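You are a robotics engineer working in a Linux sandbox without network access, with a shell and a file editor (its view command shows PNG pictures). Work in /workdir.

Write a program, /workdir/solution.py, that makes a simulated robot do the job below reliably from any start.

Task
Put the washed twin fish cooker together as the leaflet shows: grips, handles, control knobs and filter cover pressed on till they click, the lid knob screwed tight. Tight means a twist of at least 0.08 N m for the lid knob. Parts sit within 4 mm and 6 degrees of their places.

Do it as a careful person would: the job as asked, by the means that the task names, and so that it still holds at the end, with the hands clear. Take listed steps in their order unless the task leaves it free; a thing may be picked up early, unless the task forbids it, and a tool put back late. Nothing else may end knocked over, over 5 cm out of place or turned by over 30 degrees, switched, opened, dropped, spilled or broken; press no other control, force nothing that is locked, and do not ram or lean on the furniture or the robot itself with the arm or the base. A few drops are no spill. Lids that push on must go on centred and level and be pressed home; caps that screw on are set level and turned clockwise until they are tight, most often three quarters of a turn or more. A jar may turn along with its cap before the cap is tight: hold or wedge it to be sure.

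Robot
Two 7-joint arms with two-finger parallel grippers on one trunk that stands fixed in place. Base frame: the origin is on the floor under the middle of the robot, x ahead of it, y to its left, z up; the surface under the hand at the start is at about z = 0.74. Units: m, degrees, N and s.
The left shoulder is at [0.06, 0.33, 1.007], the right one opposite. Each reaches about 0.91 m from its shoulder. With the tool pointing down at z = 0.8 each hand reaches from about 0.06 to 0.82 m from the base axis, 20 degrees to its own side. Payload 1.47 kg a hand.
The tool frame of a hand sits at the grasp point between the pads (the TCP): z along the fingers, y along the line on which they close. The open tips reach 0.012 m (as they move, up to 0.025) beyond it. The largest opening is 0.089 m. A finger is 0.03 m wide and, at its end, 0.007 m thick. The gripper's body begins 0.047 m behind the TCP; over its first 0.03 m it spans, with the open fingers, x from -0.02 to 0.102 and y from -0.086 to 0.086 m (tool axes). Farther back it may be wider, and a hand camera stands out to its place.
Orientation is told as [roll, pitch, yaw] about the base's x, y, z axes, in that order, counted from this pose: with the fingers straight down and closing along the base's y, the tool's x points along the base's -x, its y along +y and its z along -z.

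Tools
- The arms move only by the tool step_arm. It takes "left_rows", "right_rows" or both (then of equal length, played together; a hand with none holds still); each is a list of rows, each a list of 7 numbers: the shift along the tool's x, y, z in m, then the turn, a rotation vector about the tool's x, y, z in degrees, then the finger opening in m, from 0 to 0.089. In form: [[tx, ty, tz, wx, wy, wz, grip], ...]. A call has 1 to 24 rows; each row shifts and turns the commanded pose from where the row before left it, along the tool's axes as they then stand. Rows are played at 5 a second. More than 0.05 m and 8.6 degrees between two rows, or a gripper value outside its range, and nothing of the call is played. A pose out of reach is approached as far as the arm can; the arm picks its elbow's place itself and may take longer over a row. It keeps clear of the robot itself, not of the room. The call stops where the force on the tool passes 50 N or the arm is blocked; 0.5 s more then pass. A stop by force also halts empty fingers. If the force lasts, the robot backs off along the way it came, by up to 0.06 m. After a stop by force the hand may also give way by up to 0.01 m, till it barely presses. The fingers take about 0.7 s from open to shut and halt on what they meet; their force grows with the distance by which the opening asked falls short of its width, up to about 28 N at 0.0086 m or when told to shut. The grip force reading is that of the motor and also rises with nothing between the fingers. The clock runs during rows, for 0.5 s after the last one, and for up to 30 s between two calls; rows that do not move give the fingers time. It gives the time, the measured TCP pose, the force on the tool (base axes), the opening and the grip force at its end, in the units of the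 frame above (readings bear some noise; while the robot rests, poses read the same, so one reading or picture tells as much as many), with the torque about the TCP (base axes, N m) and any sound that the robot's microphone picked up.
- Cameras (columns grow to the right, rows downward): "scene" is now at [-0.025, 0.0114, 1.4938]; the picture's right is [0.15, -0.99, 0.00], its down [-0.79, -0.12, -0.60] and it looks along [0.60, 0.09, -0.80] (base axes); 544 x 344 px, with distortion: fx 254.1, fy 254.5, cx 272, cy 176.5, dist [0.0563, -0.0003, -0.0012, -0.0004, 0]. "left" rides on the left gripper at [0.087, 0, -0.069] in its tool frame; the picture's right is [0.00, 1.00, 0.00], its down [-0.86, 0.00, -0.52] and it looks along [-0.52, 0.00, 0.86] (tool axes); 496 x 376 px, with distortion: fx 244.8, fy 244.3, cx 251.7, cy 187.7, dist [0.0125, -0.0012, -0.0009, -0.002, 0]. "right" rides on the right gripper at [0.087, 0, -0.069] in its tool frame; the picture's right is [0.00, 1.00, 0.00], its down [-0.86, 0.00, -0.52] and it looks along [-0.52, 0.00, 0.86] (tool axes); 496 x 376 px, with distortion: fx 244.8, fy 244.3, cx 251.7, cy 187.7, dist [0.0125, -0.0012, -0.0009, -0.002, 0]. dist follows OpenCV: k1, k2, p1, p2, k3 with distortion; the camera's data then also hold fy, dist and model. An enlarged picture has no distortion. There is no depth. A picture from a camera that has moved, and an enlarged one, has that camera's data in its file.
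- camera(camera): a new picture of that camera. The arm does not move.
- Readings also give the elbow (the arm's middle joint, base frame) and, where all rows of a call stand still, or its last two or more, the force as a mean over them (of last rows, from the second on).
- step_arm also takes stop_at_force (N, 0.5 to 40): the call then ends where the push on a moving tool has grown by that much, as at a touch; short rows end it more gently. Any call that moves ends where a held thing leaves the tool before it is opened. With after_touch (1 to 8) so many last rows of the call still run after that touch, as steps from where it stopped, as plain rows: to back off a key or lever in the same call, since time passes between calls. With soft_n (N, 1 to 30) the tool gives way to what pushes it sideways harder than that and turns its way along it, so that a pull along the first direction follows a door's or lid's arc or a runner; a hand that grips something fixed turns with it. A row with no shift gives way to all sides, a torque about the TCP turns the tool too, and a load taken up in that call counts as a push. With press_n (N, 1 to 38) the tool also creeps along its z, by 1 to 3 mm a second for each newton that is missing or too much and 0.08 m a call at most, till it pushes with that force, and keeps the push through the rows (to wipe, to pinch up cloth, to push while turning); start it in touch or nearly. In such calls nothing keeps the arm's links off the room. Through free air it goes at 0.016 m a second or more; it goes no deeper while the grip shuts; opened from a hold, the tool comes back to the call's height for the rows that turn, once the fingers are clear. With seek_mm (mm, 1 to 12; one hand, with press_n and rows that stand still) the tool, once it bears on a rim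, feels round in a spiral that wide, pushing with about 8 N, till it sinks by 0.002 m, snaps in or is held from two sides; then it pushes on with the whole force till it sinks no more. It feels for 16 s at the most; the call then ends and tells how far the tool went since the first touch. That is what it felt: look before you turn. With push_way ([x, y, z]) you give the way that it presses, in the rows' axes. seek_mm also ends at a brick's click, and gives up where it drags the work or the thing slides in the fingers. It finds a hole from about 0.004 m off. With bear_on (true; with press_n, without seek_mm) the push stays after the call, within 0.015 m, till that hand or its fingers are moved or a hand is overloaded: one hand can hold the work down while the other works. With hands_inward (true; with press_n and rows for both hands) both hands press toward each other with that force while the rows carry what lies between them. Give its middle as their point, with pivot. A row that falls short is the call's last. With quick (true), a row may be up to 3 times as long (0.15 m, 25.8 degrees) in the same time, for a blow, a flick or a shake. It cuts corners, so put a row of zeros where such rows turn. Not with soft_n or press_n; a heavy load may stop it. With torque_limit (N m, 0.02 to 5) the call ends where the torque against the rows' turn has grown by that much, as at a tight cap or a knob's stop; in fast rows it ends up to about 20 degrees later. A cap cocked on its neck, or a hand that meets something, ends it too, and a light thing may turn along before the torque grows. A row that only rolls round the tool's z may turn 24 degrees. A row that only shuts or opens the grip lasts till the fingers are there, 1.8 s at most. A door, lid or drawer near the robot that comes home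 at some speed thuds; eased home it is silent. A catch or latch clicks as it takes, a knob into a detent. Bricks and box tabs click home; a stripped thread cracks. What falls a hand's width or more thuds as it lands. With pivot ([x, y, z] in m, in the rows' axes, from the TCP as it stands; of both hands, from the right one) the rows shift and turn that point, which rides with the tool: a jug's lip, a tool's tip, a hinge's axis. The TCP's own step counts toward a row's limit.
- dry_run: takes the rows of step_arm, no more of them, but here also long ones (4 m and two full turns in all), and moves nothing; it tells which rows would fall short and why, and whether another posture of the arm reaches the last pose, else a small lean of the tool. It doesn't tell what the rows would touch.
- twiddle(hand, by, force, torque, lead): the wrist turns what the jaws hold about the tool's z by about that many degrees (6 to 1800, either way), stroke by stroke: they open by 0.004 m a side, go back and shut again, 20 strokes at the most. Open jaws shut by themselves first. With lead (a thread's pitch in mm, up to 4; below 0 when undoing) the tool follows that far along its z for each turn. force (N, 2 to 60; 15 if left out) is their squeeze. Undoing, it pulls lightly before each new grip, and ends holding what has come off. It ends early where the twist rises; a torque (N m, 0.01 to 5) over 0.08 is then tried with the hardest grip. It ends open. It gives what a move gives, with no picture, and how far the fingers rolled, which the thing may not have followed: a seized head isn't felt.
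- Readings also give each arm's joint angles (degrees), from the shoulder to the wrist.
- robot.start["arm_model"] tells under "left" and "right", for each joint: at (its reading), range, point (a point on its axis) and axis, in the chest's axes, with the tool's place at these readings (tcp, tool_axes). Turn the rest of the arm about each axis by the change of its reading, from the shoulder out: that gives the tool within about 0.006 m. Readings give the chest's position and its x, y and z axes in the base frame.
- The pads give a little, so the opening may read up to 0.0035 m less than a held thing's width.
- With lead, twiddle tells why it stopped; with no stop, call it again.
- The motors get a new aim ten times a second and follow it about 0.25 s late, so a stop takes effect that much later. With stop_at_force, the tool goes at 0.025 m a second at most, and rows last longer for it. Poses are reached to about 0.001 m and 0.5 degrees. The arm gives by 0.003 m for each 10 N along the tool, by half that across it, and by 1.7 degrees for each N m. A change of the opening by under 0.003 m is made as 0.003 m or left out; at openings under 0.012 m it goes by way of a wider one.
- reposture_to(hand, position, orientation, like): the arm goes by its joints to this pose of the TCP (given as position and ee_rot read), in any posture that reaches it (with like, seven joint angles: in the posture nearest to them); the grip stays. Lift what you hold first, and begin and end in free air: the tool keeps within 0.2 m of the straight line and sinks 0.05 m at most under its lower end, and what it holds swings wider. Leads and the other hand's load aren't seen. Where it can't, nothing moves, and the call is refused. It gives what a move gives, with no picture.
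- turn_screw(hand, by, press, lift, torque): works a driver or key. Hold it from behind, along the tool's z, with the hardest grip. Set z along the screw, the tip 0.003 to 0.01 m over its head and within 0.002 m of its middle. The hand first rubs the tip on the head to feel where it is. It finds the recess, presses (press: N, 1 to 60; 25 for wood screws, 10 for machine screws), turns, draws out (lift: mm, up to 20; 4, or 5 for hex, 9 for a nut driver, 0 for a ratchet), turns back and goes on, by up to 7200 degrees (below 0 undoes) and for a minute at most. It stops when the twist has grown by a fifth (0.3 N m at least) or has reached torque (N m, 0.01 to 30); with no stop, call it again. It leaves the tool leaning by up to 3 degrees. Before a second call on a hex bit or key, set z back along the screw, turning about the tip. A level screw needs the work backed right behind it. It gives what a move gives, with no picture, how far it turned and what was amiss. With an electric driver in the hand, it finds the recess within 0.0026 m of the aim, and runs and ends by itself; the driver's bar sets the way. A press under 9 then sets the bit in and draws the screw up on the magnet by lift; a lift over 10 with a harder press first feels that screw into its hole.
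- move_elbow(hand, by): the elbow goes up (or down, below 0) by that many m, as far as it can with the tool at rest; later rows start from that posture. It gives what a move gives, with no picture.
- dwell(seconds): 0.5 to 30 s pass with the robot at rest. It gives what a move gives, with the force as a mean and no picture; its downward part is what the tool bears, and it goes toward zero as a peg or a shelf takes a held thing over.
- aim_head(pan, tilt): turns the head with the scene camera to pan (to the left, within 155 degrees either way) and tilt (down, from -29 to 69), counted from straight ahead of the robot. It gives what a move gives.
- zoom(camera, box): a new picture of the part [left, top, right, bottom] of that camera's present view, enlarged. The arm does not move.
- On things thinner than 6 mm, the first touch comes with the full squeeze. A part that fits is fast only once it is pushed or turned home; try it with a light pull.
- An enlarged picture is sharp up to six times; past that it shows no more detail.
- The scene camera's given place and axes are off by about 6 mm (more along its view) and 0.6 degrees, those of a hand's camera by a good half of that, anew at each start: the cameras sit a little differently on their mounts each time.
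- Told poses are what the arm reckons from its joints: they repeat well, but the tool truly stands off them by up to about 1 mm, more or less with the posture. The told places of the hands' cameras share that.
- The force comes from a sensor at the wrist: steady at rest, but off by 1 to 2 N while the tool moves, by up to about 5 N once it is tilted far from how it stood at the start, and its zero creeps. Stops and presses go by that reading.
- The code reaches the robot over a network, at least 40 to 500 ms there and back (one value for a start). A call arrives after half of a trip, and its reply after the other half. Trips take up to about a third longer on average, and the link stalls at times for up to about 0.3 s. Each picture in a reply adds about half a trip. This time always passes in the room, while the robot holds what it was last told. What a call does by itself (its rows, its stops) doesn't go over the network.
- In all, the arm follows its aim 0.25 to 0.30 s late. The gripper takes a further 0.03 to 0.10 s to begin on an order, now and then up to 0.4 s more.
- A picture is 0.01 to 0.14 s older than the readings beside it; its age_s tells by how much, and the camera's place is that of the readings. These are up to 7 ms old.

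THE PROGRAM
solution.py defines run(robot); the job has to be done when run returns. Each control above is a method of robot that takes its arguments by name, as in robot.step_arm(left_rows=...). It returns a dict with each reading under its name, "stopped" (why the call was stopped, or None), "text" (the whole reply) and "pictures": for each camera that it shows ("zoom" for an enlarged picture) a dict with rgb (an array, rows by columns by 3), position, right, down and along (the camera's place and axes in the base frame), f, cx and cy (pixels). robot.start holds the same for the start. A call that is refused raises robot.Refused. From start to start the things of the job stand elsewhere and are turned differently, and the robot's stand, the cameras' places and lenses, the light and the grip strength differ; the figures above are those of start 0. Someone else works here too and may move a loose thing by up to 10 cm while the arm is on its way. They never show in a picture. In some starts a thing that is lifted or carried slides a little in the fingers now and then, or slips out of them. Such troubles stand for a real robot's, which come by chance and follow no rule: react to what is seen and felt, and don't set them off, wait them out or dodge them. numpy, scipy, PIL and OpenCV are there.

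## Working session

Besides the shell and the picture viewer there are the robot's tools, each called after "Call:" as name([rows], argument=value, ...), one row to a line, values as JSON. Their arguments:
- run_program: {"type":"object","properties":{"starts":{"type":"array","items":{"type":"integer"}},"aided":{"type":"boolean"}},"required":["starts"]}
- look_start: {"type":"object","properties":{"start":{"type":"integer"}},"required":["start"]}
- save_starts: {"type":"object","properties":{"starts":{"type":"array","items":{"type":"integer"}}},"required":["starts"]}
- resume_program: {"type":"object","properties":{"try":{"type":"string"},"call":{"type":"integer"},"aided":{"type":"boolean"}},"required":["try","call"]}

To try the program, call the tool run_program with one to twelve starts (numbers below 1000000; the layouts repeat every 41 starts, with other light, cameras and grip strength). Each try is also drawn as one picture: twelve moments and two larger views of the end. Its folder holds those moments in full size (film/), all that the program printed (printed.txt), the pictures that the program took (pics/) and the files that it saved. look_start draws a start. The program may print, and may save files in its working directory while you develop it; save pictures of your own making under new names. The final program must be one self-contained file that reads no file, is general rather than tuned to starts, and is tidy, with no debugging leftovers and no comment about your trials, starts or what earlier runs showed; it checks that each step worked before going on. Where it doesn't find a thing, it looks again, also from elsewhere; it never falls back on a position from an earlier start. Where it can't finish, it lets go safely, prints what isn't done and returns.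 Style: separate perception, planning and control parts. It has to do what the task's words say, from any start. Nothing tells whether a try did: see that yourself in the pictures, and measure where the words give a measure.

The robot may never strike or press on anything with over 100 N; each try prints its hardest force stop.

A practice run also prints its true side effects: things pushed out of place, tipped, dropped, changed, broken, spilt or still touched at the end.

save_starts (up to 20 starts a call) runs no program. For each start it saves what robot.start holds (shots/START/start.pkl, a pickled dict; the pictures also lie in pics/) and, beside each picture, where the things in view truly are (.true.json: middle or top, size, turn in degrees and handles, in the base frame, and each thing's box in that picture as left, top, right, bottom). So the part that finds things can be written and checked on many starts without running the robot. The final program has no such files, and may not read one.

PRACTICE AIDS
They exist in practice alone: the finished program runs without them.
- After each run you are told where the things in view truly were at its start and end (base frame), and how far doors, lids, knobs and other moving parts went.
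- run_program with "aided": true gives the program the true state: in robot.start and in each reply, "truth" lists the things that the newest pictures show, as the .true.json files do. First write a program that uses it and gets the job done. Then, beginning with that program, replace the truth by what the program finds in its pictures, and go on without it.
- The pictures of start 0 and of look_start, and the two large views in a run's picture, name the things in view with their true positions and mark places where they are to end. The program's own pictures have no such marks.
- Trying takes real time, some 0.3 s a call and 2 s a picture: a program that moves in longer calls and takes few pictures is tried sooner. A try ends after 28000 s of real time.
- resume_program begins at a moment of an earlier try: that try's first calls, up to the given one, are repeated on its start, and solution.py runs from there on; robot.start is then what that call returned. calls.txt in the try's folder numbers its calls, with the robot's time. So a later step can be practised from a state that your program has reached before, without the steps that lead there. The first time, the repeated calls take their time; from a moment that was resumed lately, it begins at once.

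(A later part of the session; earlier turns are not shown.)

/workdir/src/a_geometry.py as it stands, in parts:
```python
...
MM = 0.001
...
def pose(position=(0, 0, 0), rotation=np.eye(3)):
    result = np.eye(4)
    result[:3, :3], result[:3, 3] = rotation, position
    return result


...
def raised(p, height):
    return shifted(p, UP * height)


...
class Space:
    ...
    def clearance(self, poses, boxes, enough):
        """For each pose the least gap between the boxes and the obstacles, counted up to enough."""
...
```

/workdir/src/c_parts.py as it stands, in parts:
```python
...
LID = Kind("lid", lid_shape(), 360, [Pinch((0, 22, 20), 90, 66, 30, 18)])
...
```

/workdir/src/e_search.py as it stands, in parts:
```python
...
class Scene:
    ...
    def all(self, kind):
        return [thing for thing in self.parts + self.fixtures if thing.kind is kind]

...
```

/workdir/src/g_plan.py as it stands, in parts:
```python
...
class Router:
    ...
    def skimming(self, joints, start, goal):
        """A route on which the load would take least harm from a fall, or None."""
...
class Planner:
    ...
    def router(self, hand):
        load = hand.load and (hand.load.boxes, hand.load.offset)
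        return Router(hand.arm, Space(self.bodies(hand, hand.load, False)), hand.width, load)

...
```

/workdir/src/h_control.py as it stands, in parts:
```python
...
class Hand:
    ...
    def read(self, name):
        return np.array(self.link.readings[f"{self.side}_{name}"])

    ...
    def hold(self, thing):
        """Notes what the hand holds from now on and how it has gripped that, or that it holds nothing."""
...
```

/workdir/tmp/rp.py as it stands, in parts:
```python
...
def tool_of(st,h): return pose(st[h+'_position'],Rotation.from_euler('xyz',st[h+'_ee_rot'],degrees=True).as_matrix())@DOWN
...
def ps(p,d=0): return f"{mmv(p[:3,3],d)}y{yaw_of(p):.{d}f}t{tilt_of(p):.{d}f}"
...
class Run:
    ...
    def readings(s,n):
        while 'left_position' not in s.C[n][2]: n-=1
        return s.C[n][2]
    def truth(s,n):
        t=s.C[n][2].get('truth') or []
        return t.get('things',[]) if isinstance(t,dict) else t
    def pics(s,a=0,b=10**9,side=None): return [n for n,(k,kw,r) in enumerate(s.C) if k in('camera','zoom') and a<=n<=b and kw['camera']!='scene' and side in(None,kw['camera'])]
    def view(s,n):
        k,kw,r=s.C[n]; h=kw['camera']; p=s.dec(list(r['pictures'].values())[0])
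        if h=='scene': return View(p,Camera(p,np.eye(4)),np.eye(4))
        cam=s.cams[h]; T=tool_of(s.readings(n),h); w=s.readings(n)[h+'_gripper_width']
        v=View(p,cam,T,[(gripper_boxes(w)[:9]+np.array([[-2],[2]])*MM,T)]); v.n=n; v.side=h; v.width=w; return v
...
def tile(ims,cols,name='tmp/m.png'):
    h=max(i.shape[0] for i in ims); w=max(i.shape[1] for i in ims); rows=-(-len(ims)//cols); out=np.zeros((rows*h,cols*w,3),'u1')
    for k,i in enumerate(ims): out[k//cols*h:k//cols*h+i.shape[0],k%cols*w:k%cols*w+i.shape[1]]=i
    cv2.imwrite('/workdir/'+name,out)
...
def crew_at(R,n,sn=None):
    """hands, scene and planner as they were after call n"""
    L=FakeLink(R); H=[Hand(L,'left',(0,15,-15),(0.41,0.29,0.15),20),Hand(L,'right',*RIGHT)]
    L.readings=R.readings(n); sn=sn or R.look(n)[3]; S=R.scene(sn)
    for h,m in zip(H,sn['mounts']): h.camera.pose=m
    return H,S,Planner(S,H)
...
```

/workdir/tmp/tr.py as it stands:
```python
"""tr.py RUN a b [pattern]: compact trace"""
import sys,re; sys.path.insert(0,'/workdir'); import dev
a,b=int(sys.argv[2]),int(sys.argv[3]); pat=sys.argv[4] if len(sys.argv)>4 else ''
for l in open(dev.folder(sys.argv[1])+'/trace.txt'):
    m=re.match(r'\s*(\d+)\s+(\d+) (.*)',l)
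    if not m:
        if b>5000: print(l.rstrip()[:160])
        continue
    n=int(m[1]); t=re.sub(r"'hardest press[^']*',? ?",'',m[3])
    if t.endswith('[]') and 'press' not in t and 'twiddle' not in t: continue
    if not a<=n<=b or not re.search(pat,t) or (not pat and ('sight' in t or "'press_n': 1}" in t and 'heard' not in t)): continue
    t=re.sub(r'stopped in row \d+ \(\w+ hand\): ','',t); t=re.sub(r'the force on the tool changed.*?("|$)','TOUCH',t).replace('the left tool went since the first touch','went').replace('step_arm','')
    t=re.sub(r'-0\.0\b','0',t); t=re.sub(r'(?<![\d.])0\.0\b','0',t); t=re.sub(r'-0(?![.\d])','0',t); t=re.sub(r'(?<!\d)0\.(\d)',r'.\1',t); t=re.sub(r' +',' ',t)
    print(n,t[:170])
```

```bash
cd /workdir && export OMP_NUM_THREADS=1 OPENBLAS_NUM_THREADS=1 && cat src/a_geometry.py | sed -n 95,170p && cat > tmp/a4.py <<'E'
exec(open('/workdir/tmp/rp.py').read())
R=Run('044_start209')
H,S,P=crew_at(R,581); hand=H[0]; lid=S.all(LID)[0]
hand.hold(lid); r=P.router(hand)
goal=pose((0.507,0.242,0.9),tool_of(R.readings(583),'left')[:3,:3])
legs=r.skimming(hand.joints,hand.pose,raised(goal,0.01))
for l in legs:
    print('leg')
    for t,c in zip(l.tools,r.clearance(l.tools,0.05)): print(ps(t),round(c/MM))
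E
python tmp/a4.py | head -40; grep -n "def arc" -A14 src/f_arm.py;  grep -n "def within_reach" -A22 src/f_arm.py
```

```text
    """The pose turned the shortest way till an axis of its own points up."""
    axis = p[:3, :3] @ axis
    return pose(p[:3, 3], turn(np.cross(axis, UP), np.degrees(np.arccos(min(axis[2], 1)))) @ p[:3, :3])


def gap(a, b):
    """The distance and the angle between two poses."""
    step = difference(a, b)
    return np.linalg.norm(step[:3]), np.degrees(np.linalg.norm(step[3:]))


def alike(a, b, distance, angle):
    return all(np.less(gap(a, b), (distance, angle)))


def about(point, rotation):
    """The motion that turns about a point."""
    return pose(point - rotation @ point, rotation)


def between(a, b, shift=0.015, angle=5.0):
    """Evenly spaced poses after a, up to b."""
    distance, degrees = gap(b, a)
    count = int(max(distance / shift, degrees / angle)) + 1
    return np.array([nudged(a, difference(b, a) * (i + 1) / count) for i in range(count)])


class Space:
    """Obstacles, given as (boxes, pose). A box is its lowest and its highest corner."""

    def __init__(self, bodies):
        self.centres = np.vstack([apply(place, boxes.mean(1)) for boxes, place in bodies])
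        self.halves = np.vstack([(boxes[:, 1] - boxes[:, 0]) / 2 for boxes, _ in bodies])
        self.axes = np.vstack([np.tile(place[:3, :3], (len(boxes), 1, 1)) for boxes, place in bodies])
        self.extents = (np.abs(self.axes) @ self.halves[..., None])[..., 0]

    def clearance(self, poses, boxes, enough):
        """For each pose the least gap between the boxes and the obstacles, counted up to enough."""
        poses = np.reshape(poses, (-1, 4, 4))
        turned, halves = poses[:, :3, :3].transpose(0, 2, 1), (boxes[:, 1] - boxes[:, 0]) / 2
        centres, extents = boxes.mean(1) @ turned + poses[:, None, :3, 3], halves @ np.abs(turned) + enough
        near = np.flatnonzero(((self.centres + self.extents > (centres - extents).min((0, 1)))
                               & (self.centres - self.extents < (centres + extents).max((0, 1)))).all(1))
        apart = np.abs(centres[:, :, None] - self.centres[near]) - extents[:, :, None] - self.extents[near]
        which, box, other = np.nonzero((apart < 0).all(-1))
        mine, theirs, other = turned[which], self.axes[near[other]].transpose(0, 2, 1), near[other]
        ways = np.concatenate([mine, theirs, np.cross(mine[:, :, None], theirs[:, None]).reshape(-1, 9, 3)], 1)
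        gaps = (np.abs(ways @ (centres[which, box] - self.centres[other])[..., None])
                - np.abs(ways @ mine.transpose(0, 2, 1)) @ halves[box, :, None]
                - np.abs(ways @ self.axes[other]) @ self.halves[other, :, None])[..., 0]
        lengths = np.linalg.norm(ways, axis=2)
        result = np.full(len(poses), enough)
        np.minimum.at(result, which, np.where(lengths > 1e-3, gaps / np.maximum(lengths, 1e-3), -1).max(1))
        return result

    def distance(self, points):
        """How far points are from the nearest obstacle."""
        local = np.einsum("...bi,bij->...bj", points[..., None, :] - self.centres, self.axes)
        outside = np.abs(local) - self.halves
        return (np.linalg.norm(np.maximum(outside, 0), axis=-1) + np.minimum(outside.max(-1), 0)).min(-1)

    def tops(self, points, margin, below):
        """The height of what stands within the margin of points that are seen from above. What hangs higher is left out."""
        result = np.zeros(np.shape(points)[:-1])
        for i in np.flatnonzero(self.centres[:, 2] - self.extents[:, 2] < below):
            local, level = (points[..., :2] - self.centres[i, :2]) @ self.axes[i, :2], np.linalg.norm(self.axes[i, :2], axis=0)
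            over = (np.abs(local) < self.halves[i] + margin * level).all(-1)
            result[over] = np.maximum(result[over], self.centres[i, 2] + self.extents[i, 2])
        return result
leg
(400 -127 790)y-90t180 10
(400 -127 800)y-90t180 20
(400 -127 800)y-90t180 20
leg
(400 -127 800)y-90t180 20
(406 -96 839)y-91t180 50
(412 -67 883)y-91t180 11
(418 -41 923)y-91t180 9
(422 -17 960)y-92t180 39
(427 4 970)y-92t180 50
(431 24 970)y-92t180 49
(434 41 970)y-93t180 49
(437 57 970)y-93t180 49
(440 70 970)y-94t180 48
(442 83 970)y-94t180 48
(444 93 970)y-94t180 48
(446 102 970)y-95t180 48
(447 110 970)y-95t180 48
(449 116 970)y-95t180 48
(450 122 970)y-96t180 48
(451 126 970)y-96t180 48
(452 130 970)y-97t180 48
(452 133 970)y-97t180 48
(453 135 970)y-97t180 48
(454 137 970)y-98t180 48
(454 138 970)y-98t180 48
(455 139 970)y-98t180 48
(456 140 970)y-99t180 48
(457 141 970)y-99t180 48
(458 142 970)y-100t180 48
(459 143 970)y-100t180 48
(460 144 970)y-100t180 48
(461 146 970)y-101t180 48
(463 148 970)y-101t180 48
(465 151 970)y-101t180 48
(467 155 970)y-102t180 48
(470 160 970)y-102t180 48
(473 165 970)y-102t180 48
(476 172 970)y-103t180 48
135:    def arc(self, start, goal, count=0):
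136-        """Poses round the shoulder from start to goal, with the wrist turned the way that its range allows."""
137-        ends = []
138-        for tool in (start, goal):
139-            out = tool[:3, 3] - self.shoulder
140-            relative = inverse(self.facing_out(tool[:3, 3])) @ tool
141-            spin = heading((relative[0, 0] + relative[1, 1], relative[1, 0] - relative[0, 1]))
142-            tilt = Rotation.from_matrix(turn(UP, -spin) @ relative[:3, :3]).as_rotvec()
143-            ends.append(np.r_[heading(out), spin, np.hypot(*out[:2]), out[2], tilt])
144-        change = np.abs(ends[1] - ends[0])
145-        count = count or int(max(change[0] / 2, change[1] / 6, change[2:4].max() / 0.02, change[4:].max() / 0.1)) + 1
146-        return np.array([self.facing_out(self.shoulder + turn(UP, azimuth) @ (radius, 0, height), 0, spin)
147-                         @ nudged(np.eye(4), np.r_[0, 0, 0, tilt])
148-                         for azimuth, spin, radius, height, *tilt in np.linspace(*ends, count + 1)[1:]])
149-
150:    def within_reach(self, tools, pivot, spare):
151-        """The poses kept off the shoulder, and leant outward about a point in the tool's frame as far as needed."""
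152-        tools = np.reshape(tools, (-1, 4, 4)).copy()
153-        out = (tools[:, :3, 3] - self.shoulder) * (1, 1, 0)
154-        nearest = np.interp(tools[:, 2, 3] - self.shoulder[2], (-0.13, 0.0), (0.15, 0.30))
155-        tools[:, :3, 3] += unit(out) * np.maximum(nearest - np.linalg.norm(out, axis=1), 0)[:, None]
156-        leans = np.arange(0, 61, 4.0)
157-        for i in np.flatnonzero(self.solve(tools)[1] < spare):
158-            def leant(angle):
159-                return about(apply(tools[i], pivot), turn(np.cross(out[i], UP), angle)) @ tools[i]
160-            slacks = np.maximum.accumulate(self.solve([leant(angle) for angle in leans])[1])
161-            tools[i] = leant(np.interp(spare, slacks, leans))
162-        return tools
```

```bash
cd /workdir && export OMP_NUM_THREADS=1 OPENBLAS_NUM_THREADS=1 && python tmp/tr.py 044_start208 195 330 | cut -c1-200 | head -50; cat > tmp/a2.py <<'E'
exec(open('/workdir/tmp/rp.py').read())
R=Run('044_start208')
for n in range(205,222):
    k,kw,r=R.C[n]
    tr=[(t['centre'],t['yaw'],t['tilt']) for t in R.truth(n) if t['name'] in('enamel oil pot','fish cooker housing')]
    if k in('camera','zoom'): print(n,k,tr)
    else: print(n,k,len(kw.get('left_rows',[])),r['left_position'],r['left_ee_rot'],r['left_wrist_force'],r['left_gripper_width'],[l[:100] for l in r['text'].split('\n') if l.startswith(('stopped','hardest','heard'))],tr)
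ims=[]
for n in R.pics(214,300)[:12:2]:
    v=R.view(n); ims.append(((v.rgb[...,::-1]/255.)**.7*255).astype('u1'))
tile(ims,3)
E
python tmp/a2.py; sed -n '/^def grasps_of/,/^def takes_beside/p' src/g_plan.py | head -30; grep -n "^POT\b" -A8 src/c_parts.py; grep -n "^def pot" -A22 src/c_parts.py;  grep -n "^def housing" -A32 src/c_parts.py
```

```text
203  gauge housing .63 (0 .5 0)[0 0 0]ERR(0 1 1)y0t0/0
203  gauge side grip .85 (-.2 .2 0)[0 0 -.1]ERR(-1 2 0)y1t0/0 due (.2 .2 0)[0 0 -.1]
203 STEP 3 pot real 758s
203  plan left FINAL hold (0 95 98)y180t155 tilt 25 open 36/14 to (587 233 768)y91t0 .2s
208  measure pot .69 (521 821 748)y166t0 (.9 -.6 .1)[0 0 0] ERR(0 0 0)y0t0/0
211  gripped 14.0 27.7 [.3, -.4, -.2]
211  skim len .72/.50 .4s
214  > (492.2 233.0 1014.9) F [-.4, -.6, -1.1] w 0 ['the held thing left the tool; the commanded pose is now the measured one']
214 SETBACK the left hand was the held thing left the tool; the commanded pose is now the measured one
220  gauge housing .25 (-2.4 -1.2 0)[0 0 .2]ERR(-1 1 1)y0t0/0
230  HUNT .16 pot .15 (593 239 752)y92t0 ERR(21 7 -109)y-9t0/31 20s
259  HUNT .6 pot .13 (594 239 753)y90t1 ERR(21 7 -108)y-11t1/31 86s
272  HUNT .03 pot .10 (593 239 753)y90t0 ERR(46 71 -107)y-11t0/33 16s
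272 SETBACK the pot can't be found
272 SETBACK no hand can take the pot where it lies
276  gauge housing .07 (0 0 0)[0 0 0]ERR(21 68 1)y1t0/0
286  measure housing .04 (591 234 740)y92t0 (6.4 1.8 0)[0 0 1.0] ERR(28 69 0)y2t0/0
314  measure housing .06 (590 226 740)y91t0 (-1.4 -7.6 -.1)[-.1 0 -.5] ERR(26 62 0)y1t0/0
314  measure housing .40 (563 164 741)y90t0 (0 -.4 -.1)[-.5 -.1 -.2] ERR(-1 1 1)y0t0/0
324  measure housing .06 (566 167 743)y91t3 (3.2 2.1 1.8)[-2.6 -1.6 1.0] ERR(29 29 0)y-1t3/1
324 SETBACK the housing can't be found
205 reposture_to 0 [0.493, 0.7105, 1.0196] [-24.9, 0.1, 166.2] [0.0, -0.1, -0.3] 0.0356 [] [([0.56, 0.237, 0.802], 91.0, 0), ([0.521, 0.821, 0.798], -14.0, 0)]
206 step_arm 7 [0.4924, 0.7126, 0.8873] [-24.8, 0.0, 165.8] [0.1, 0.0, -0.4] 0.0356 [] [([0.56, 0.237, 0.802], 91.0, 0), ([0.521, 0.821, 0.798], -14.0, 0)]
207 camera [([0.56, 0.237, 0.802], 91.0, 0), ([0.521, 0.821, 0.798], -14.0, 0)]
208 camera [([0.56, 0.237, 0.802], 91.0, 0), ([0.521, 0.821, 0.798], -14.0, 0)]
209 step_arm 2 [0.494, 0.7102, 0.8873] [-25.1, -0.1, 166.2] [0.0, 0.3, -0.4] 0.0356 [] [([0.56, 0.237, 0.802], 91.0, 0), ([0.521, 0.821, 0.798], -14.0, 0)]
210 step_arm 8 [0.4979, 0.7294, 0.8454] [-25.1, -0.1, 166.2] [0.2, -0.1, -0.2] 0.0356 [] [([0.56, 0.237, 0.802], 91.0, 0), ([0.521, 0.821, 0.798], -14.0, 0)]
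211 step_arm 1 [0.4979, 0.7293, 0.8454] [-25.1, -0.1, 166.1] [0.3, -0.4, -0.2] 0.014 [] [([0.56, 0.237, 0.802], 91.0, 0), ([0.521, 0.821, 0.798], -14.0, 0)]
212 step_arm 3 [0.4977, 0.7297, 0.8746] [-25.1, 0.0, 166.3] [-0.4, -0.8, -0.4] 0.014 [] [([0.56, 0.237, 0.802], 91.0, 0), ([0.521, 0.826, 0.803], -14.0, 4)]
213 step_arm 20 [0.7242, 0.4494, 0.8804] [-26.1, -0.3, 121.8] [0.2, 0.1, -3.8] 0.0137 [] [([0.56, 0.237, 0.802], 91.0, 0), ([0.806, 0.501, 0.802], -58.0, 8)]
214 step_arm 20 [0.4922, 0.233, 1.0149] [-27.4, 0.1, 90.6] [-0.4, -0.6, -1.1] 0.0 ['stopped in row 20 (left hand): the held thing left the tool; the commanded pose is now the measured '] [([0.558, 0.236, 0.802], 91.0, 0), ([0.578, 0.235, 0.913], -77.0, 31)]
215 step_arm 1 [0.4922, 0.233, 1.0149] [-27.4, 0.1, 90.6] [-0.4, -0.5, -1.2] 0.0079 [] [([0.558, 0.236, 0.802], 91.0, 0), ([0.572, 0.232, 0.911], -79.0, 31)]
216 step_arm 3 [0.4922, 0.233, 1.0615] [-27.5, 0.1, 90.6] [-0.3, -0.4, -1.0] 0.0079 [] [([0.558, 0.236, 0.802], 91.0, 0), ([0.572, 0.232, 0.911], -79.0, 31)]
217 step_arm 13 [0.4669, 0.1985, 1.0616] [0.2, 27.8, 162.2] [-0.1, -0.2, -1.1] 0.0079 [] [([0.558, 0.236, 0.802], 91.0, 0), ([0.572, 0.232, 0.911], -79.0, 31)]
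218 zoom [([0.558, 0.236, 0.802], 91.0, 0), ([0.572, 0.232, 0.911], -79.0, 31)]
219 reposture_to 0 [0.379, 0.3239, 1.0621] [0.3, 28.0, 179.2] [-0.2, -0.6, -1.1] 0.0079 [] [([0.558, 0.236, 0.802], 91.0, 0), ([0.572, 0.232, 0.911], -79.0, 31)]
220 zoom [([0.558, 0.236, 0.802], 91.0, 0), ([0.572, 0.232, 0.911], -79.0, 31)]
221 reposture_to 0 [0.5837, 0.2442, 1.0833] [0.1, 28.1, 170.9] [0.0, -0.4, -0.7] 0.0079 [] [([0.558, 0.236, 0.802], 91.0, 0), ([0.572, 0.232, 0.911], -79.0, 31)]
def grasps_of(kind):
    """All the ways to take a kind of thing by its pinches."""
    result, itself = [], Space([(kind.shape.boxes, np.eye(4))])
    for pinch in kind.pinches:
        frame = flat(*np.array(pinch.centre) * MM, pinch.yaw) @ pose(rotation=turn((1, 0, 0), pinch.slant + pinch.roll))
        xs, zs = np.meshgrid(np.linspace(-0.45, 0.45, 7) * pinch.length, np.linspace(-0.48, 0.48, 20) * pinch.height)
        pitches = (0, -15, 15, -30, 30) if pinch.slant else (-5, 5, *range(-180, 180, 10))
        for roll in (0,) if pinch.slant or pinch.length < 10 else (0, -12, 12):
            width = (pinch.width + pinch.height * np.sin(np.radians(abs(roll)))) * MM
            found = []
            for pitch, flip in itertools.product(pitches, (0, 180)):
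                sine, cosine = np.sin(np.radians(pitch)), np.cos(np.radians(pitch))
                aside, ahead = xs * cosine - zs * sine, -xs * sine - zs * cosine
                tool = frame @ pose(rotation=turn((0, 1, 0), pitch) @ turn((1, 0, 0), roll) @ turn(UP, flip)) @ DOWN
                askew = bool(pitch if pinch.slant else roll)
                for bite in [(7 - 15 * abs(sine)) / cosine] if pinch.slant else np.arange(-12, max(ahead.max() + 2, 7), 2):
                    covered = ((np.abs(aside) < 15) & (ahead < bite)).mean()
                    if covered > max(0.25, 4 / pinch.height):
                        cost = 3 * (1 - covered) + 1.5 * askew + 0.02 * np.hypot(*pinch.offset(kind.pinches[0])[:2])
                        found.append(Grasp(tool @ pose((0, 0, bite * MM - tip_reach(width))), width, cost, pinch, askew))
            gaps = itself.clearance([grasp.hold for grasp in found], gripper_boxes(width + 4 * MM), 2 * MM)
            result += [grasp for grasp, room in zip(found, gaps) if room > 1.2 * MM or pinch.slant]
    return result


def takes_beside(kind, grasp):
307:POT = Kind("pot", pot_shape(), 180, [Pinch((x, y, 81.4), yaw, 14, 30, 14, -25)
308-                                     for x, y, yaw in ((0, 87.3, 0), (0, -87.3, 180), (107.3, 0, -90), (-107.3, 0, 90))])
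309-HEATER = Kind("heater", heater_shape(), 360, [Pinch((0, 88, 113), 0, 48, 30, 30)], tumbles=((-38, 0),), stand=STAND)
310-LID = Kind("lid", lid_shape(), 360, [Pinch((0, 22, 20), 90, 66, 30, 18)])
311-FINISHED_LID = Kind("finished lid", finished_lid_shape(), 360, [Pinch((0, 22, 28), 90, 74, 30, 12), Pinch((0, 22, 28), 0, 58, 30, 12)])
312-GUARD = Kind("guard", guard_shape(), 180, [Pinch((0, 0, 47), 90, 4, 30, 24)])
313-BASKET = Kind("basket", basket_shape(), 360, [Pinch((0, -61, 73), 90, 24, 30, 20)], 2)
314-HANDLE = Kind("handle", handle_shape(), 360,
315-              [Pinch((0, 45, 9), 90, 24, 30, 18), Pinch((0, 8, 9), 90, 22, 30, 16), Pinch((0, -30, 9), 90, 22, 30, 16),
31:def pot_shape():
32-    s = Shape(4)
33-    flange, wall, inner = centred(245.4, 205.5), centred(225, 183.5, 7), centred(217, 177, 5)
34-    s.prism(flange, 98, 100)
35-    s.prism(inner[::-1], 0, 100, 0.5, foot=False, crease=True)
36-    s.walls(flange, inner, 98, 100)
37-    s.walls(wall, inner, 0, 98)
38-    s.solid(-109, 109, -89, 89, 0, 3)
39-    s.tint(DARK, (-60, 0, 60), (-40, 40), 3)
40-    return s
41-
42-
43-def heater_shape():
44-    s = Shape(3)
45-    s.block(-64.6, 64.6, 64.6, 112, 82.4, 128.2, 1.5, shade=1)
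46-    s.solid(-64.6, 64.6, 64.6, 112, 63, 82.4)
47-    s.tint(DARK, (-58, -12, 12, 58), (72, 104), 128)
48-    for side in (-1, 1):
49-        s.post(side * 38, 88.2, 6, 128.2, 138, 0.8, foot=False, crease=True)
50-        for angle in range(-30, 211, 30):
51-            s.paint(rectangle(17, 22.2, -1.2, 1.2) @ turn(UP, angle)[:2, :2].T + (side * 38, 88.2), 128.2, -1)
52-        bends = [(21, 72, 108.5), (21, 32.4, 108.5), (21, 32.4, 10.2), (21, 2.7, 10.2), (82, 2.7, 10.2),
53-                 (82, -109, 10.2), (28, -109, 10.2), (28, -37, 10.2), (0, -37, 10.2)]
8:def housing_shape():
9-    s = Shape(3)
10-    outer, inner = centred(240.0, 200.0, 12.0), centred(230, 190, 7)
11-    s.prism(outer, 16, 125, 2.0, SHINY, foot=False)
12-    s.walls(outer, inner, 16, 125)
13-    s.prism(centred(244.5, 204.5, 14.0), 6.2, 17.1, 4.0, shade=1)
14-    s.solid(-120, 120, -100, 100, 0, 14)
15-    s.block(-59.2, 59.2, 99, 155.1, 8, 94.5, 1, shade=1)
16-    s.tint(DARK, (-20, 0, 20), (120, 140), 94)
17-    for side in (-1, 1):
18-        s.post(side * 40.0, 132.2, 8.1, 94.5, 110, foot=False)
19-        s.paint(circle(1.8, side * 40.0, 132.2, 6), 115.4, 0)
20-        s.block(*sorted((side * 119, side * 150.7)), -59.1, 19.5, 82.1, 89.8, 0.7, crease=True)
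21-        for y in (-45.7, 4.8):
22-            s.post(side * 140.8, y, 7.1, 89.8, 103.2, 0.5, foot=False, crease=True)
23-    holder, hollow = rectangle(119.2, 161.9, 44.1, 95.9, 4), rectangle(123.3, 159.5, 46.8, 93.6, 1.5)
24-    s.prism(holder, 61.4, 80.4, 1.2, shade=1)
25-    s.prism(hollow[::-1], 64, 80.4, 0.5, foot=False, crease=True)
26-    s.walls(holder, hollow, 61.4, 80.4)
27-    s.solid(120, 162, 44, 96, 62, 64)
28-    return s
29-
30-
31-def pot_shape():
32-    s = Shape(4)
33-    flange, wall, inner = centred(245.4, 205.5), centred(225, 183.5, 7), centred(217, 177, 5)
34-    s.prism(flange, 98, 100)
35-    s.prism(inner[::-1], 0, 100, 0.5, foot=False, crease=True)
36-    s.walls(flange, inner, 98, 100)
37-    s.walls(wall, inner, 0, 98)
38-    s.solid(-109, 109, -89, 89, 0, 3)
39-    s.tint(DARK, (-60, 0, 60), (-40, 40), 3)
40-    return s
```

View /workdir/tmp/m.png

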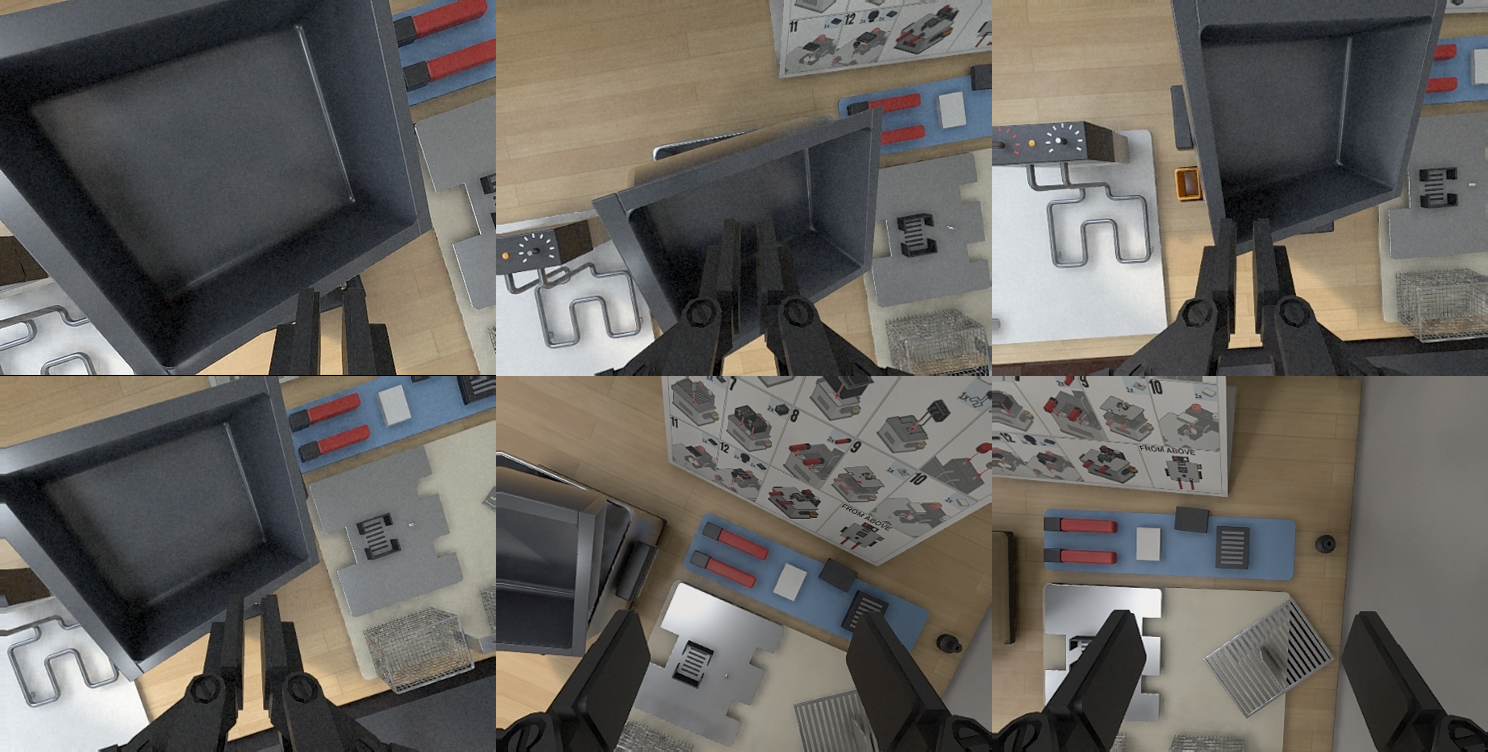

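```bash
cd /workdir && python tmp/tr.py 044_start214 880 1200 "plan|HUNT|SETBACK|landed|STEP|MODE|confirm|left the" | cut -c1-170 | head -60; python tmp/tr.py 044_start208 230 420 "force on|blocked|TOUCH|stopped|NUDGE" | cut -c1-200 | head; cat tmp/hr.py; sed -n '/^class Kind/,/^HOUSING/p' src/c_parts.py; sed -n '/^class Thing/,$p' src/c_parts.py
```

```text
880  plan left pass hold (0 0 -19)y90t0 tilt 1 open 52/30 to (480 0 1077)y-180t90 2.3s
886  confirm white knob .28 (584 663 765)y146t179 (-.8 -.6 0)[.3 -.1 .1] ERR(-1 0 0)y157t179/180
899  HUNT .16 white knob .49 (585 663 764)y132t179 ERR(-1 0 0)y143t179/180 6s
914  HUNT .03 white knob .55 (585 663 765)y158t180 ERR(0 0 1)y169t180/180 7s
931  plan left pass hold (0 0 -19)y90t0 tilt 0 open 52/30 to (480 0 1077)y-180t90 1.9s
938  confirm white knob .33 (585 663 765)y157t180 (-.1 -.1 -.1)[.3 -.2 -.4] ERR(0 0 1)y168t180/180
965  > (351.2 125.8 795.7) F [-.1, 0, -.8] w 0 ['the held thing left the tool; the commanded pose is now the measured one']
965 SETBACK the right hand was the held thing left the tool; the commanded pose is now the measured one
988  HUNT .16 white knob .69 (350 122 740)y-104t1 ERR(0 0 1)y0t1/0 17s
1003  HUNT .03 white knob .71 (350 122 740)y-104t2 ERR(0 0 1)y0t2/0 3s
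1020  plan left FINAL hold (0 0 30)y180t180 tilt 2 open 52/30 to (664 215 900)y-88t0 1.0s
1040  landed True (.9 -.7 1.9)[.1 .1 .3]
1053 MODE 2
1053 STEP 7 guard real 2910s
1053  plan right stage hold (0 0 60)y-90t180 tilt 0 open 26/4 to (300 200 740)y90t0 1.8s
1065  > (478.4 -174.7 858.8) F [.2, -.1, -.6] w 0 ['the held thing left the tool; the commanded pose is now the measured one']
1065 SETBACK the right hand was the held thing left the tool; the commanded pose is now the measured one
1083  HUNT .16 guard .64 (484 -254 749)y84t0 ERR(0 -1 -4)y0t0/2 29s
1100  HUNT .03 guard .61 (484 -254 749)y84t0 ERR(0 -1 -4)y0t0/2 22s
1100  plan left FINAL hold (0 1 58)y-90t175 tilt 5 open 26/4 to (530 252 786)y92t0 .7s
1123  landed False (.5 .3 14.8)[-.1 -.1 -.2]
1126  landed False (-.3 .5 14.7)[-.1 0 -.2]
1130  landed False (.4 1.7 14.9)[0 0 -.1]
1135  landed False (-.7 -.9 15.0)[.2 .1 -.1]
1135 SETBACK the guard doesn't go in
1160  HUNT .16 guard .70 (483 -253 753)y84t2 ERR(1 0 0)y0t2/2 23s
1174  HUNT .03 guard .61 (483 -254 749)y83t0 ERR(0 0 -4)y-1t0/2 22s
1174  plan left FINAL hold (0 1 58)y-90t175 tilt 5 open 26/4 to (530 252 786)y92t0 .7s
1195  landed True (-.4 .3 .3)[.3 .2 0]
373  > reposture_to (495.1 261.0 1039.2) F [1.4, 9.2, 2.5] w 6.5 ['stopped (left hand): the force on the tool passed its limit at 50 N (the readings are from after the stop);
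373 SETBACK the left hand was stopped (left hand): the force on the tool passed its limit at 50 N (the readings are from after the stop); the commanded pose is now the measur
"""hr.py RUN:call ... : replay the hunt whose prehunt look is at that call"""
from rp import *
def replay(R,n,verbose=True):
    tag,m,vs,sn=[l for l in R.looks if l[1]==n and l[0].startswith('prehunt')][0]; _,radius,name=tag.split(' ',2)
    after=[l for l in R.looks if l[1]==n and l[0].startswith('hunt')][0][3]
    S=R.scene(sn); V=[R.view(v[0]) for v in vs]
    i=max([i for i,t in enumerate(S.parts) if t.kind.name==name],key=lambda i:np.abs(after['things'][i][1]-sn['things'][i][1]).sum()); t=S.parts[i]
    if t.base is not None: t.attach(None)
    t0=time.time(); s=S.refind(t,V,float(radius),True); old=Thing(t.kind,after['things'][i][1])
    return f"{R.start}:{n} {radius} {name} {s:.2f} {ps(t.pose)} {terr(t,R.truth(n))} | old {terr(old,R.truth(n))} {time.time()-t0:.0f}s"
if __name__=='__main__':
    for a in sys.argv[1:]:
        r,n=a.split(':'); print(replay(Run(r),int(n)),flush=True)
class Kind:
    """A sort of thing. The period is the turn after which it is the same again.

    The rests are the turns about its x axis in which it may lie, the tumbles the further turns about x and y in which
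    it may end after a fall. After the turns of its twins it has the same outline, and only its mark tells them apart.
    The yaws are a range that it is known to face in. It may come on a stand.
    """
    name: str
    shape: Shape
    period: float
    pinches: list = ()
    count: int = 1
    rests: tuple = (0,)
    tumbles: tuple = ()
    twins: tuple = ((0, 180),)
    mark: object = None
    floors: tuple = (MAT_TOP, TABLE_TOP)
    yaws: tuple = ()
    pointer: bool = False
    fixed: bool = False
    stand: object = None

    def at_rest(self, place):
        """The pose turned into the nearest attitude in which the thing can lie on a level surface."""
        up, angles = place[2, :3], np.radians(self.rests)[:, None]
        ups = np.vstack([np.cos(angles) * UP + np.sin(angles) * unit(up * (1, 1, 0)), np.eye(3), -np.eye(3)])
        return stood(place, ups[(ups @ up).argmax()])

    def turned_like(self, place, other):
        """Of the poses in which the thing is the same as in the place, the one that is nearest to the other pose."""
        yaw = yaw_of(inverse(place) @ other)
        return place @ flat(0, 0, 0, yaw - wrapped(yaw, self.period))

    def look_alikes(self, place):
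        """The pose, and those in which the thing has the same outline."""
        middle = (self.shape.boxes[:, 0].min(0) + self.shape.boxes[:, 1].max(0)) / 2
        return [place] + [place @ about(middle, tumbled(*twin)) for twin in self.twins if self.mark]


TABLE = Kind("table", slab_shape(800, 1500, 30, WOOD), 180, fixed=True)
WIDE_MAT = Kind("wide mat", slab_shape(370, 450, 8, LIGHT), 180, count=2, floors=(TABLE_TOP,), yaws=(-15, 15), fixed=True)
NARROW_MAT = Kind("narrow mat", slab_shape(109, 439, 8, BLUE), 180, floors=(TABLE_TOP,), yaws=(-15, 15), fixed=True)
LEAFLET = Kind("leaflet", slab_shape(420, 297, 2, LIGHT), 360, rests=(60,), floors=(TABLE_TOP,), yaws=(-130, -50), fixed=True)
WALL = Kind("wall", block_shape((-1500, 1500, -1000, -750, -710, 1500), (400, 650, -1000, 1500, -710, 1500)), 360)
UNSEEN = Kind("unseen things", block_shape((-400, 400, -750, 750, 30, 210), (220, 400, -750, 750, 210, 300)), 360)
FINGERS = Kind("fingers", fingers_shape(), 360)
GRIP_MARKS = Kind("pin holes and groove", grip_marks_shape(), 180)
SHAFT_HOLE = Kind("shaft hole", mark_shape(0, 1, circle(4.4)), ROUND)
SOCKET = Kind("socket", mark_shape(0, 1, centred(9.8, 16.2, 0, 0, 45.3)), 360)
SLOTS = Kind("slots", mark_shape(12, -1, *[centred(4.3, 38.3, 0, x) for x in (-17.4, 0, 17.4)]), 180)
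MOUTH = Kind("mouth", mark_shape(40, 0, centred(27.6, 37.3)), 180)
STAND = Kind("heater stand", block_shape((-68, 68, 61, 115, 0, 64)), 360)
HOUSING = Kind("housing", housing_shape(), 360, floors=(TABLE_TOP,))
class Thing:
    """One thing in the room. It moves along with its base, which is another thing, a hand or None.

    Its seat is where it belongs in the frame of its base, once it has been mounted.
    """

    def __init__(self, kind, place):
        self.kind, self.base, self.offset = kind, None, place
        self.seat, self.failed = None, []

    @property
    def pose(self):
        return self.offset if self.base is None else self.base.pose @ self.offset

    @pose.setter
    def pose(self, place):
        self.offset = place if self.base is None else inverse(self.base.pose) @ place

    @property
    def boxes(self):
        return self.kind.shape.boxes

    @property
    def hull(self):
        """One box round all of its boxes."""
        return np.array([[self.boxes[:, 0].min(0), self.boxes[:, 1].max(0)]])

    @property
    def corners(self):
        return apply(self.pose, corners(self.boxes).reshape(-1, 3))

    @property
    def middle(self):
        points = self.corners
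        return (points.min(0) + points.max(0)) / 2

    @property
    def bottom(self):
        return self.lowest(self.pose)

    def lowest(self, place):
        return apply(place, corners(self.boxes))[..., 2].min()

    def grounded(self, place, floor):
        return raised(place, floor - self.lowest(place))

    @property
    def stack(self):
        """The things that bear this one, from the lowest on, and itself."""
        return (self.base.stack if isinstance(self.base, Thing) else []) + [self]

    @property
    def due(self):
        """Where a mounted thing is when it and all that bears it are in their seats."""
        return self.base.due @ self.seat if self.base else self.pose

    def attach(self, base):
        place, self.base = self.pose, base
        self.pose = place

    @contextlib.contextmanager
    def supposed_at(self, place):
        base, offset = self.base, self.offset
        self.base, self.offset = None, place
        try:
            yield
        finally:
            self.base, self.offset = base, offset

    def borne_by(self, things, firmly=False):
        """The first of the things that is this one or bears it, if any. A floating part isn't borne firmly."""
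        if self in things:
            return self
        if isinstance(self.base, Thing) and not (firmly and self.kind in FLOATING):
            return self.base.borne_by(things, firmly)
        return None

    def failures(self, grasp):
        """A cost for being like the grasps that have failed on it."""
        return sum(3 * (gap(grasp.hold, hold)[1] < 25) for hold in self.failed)


def merged(thing, riders):
    """One kind for a thing together with what is mounted on it."""
    shape = Shape(0)
    for rider in riders:
        shape.include(rider.kind.shape, inverse(thing.pose) @ rider.pose)
    return Kind(thing.kind.name, shape, 360, floors=thing.kind.floors)
```

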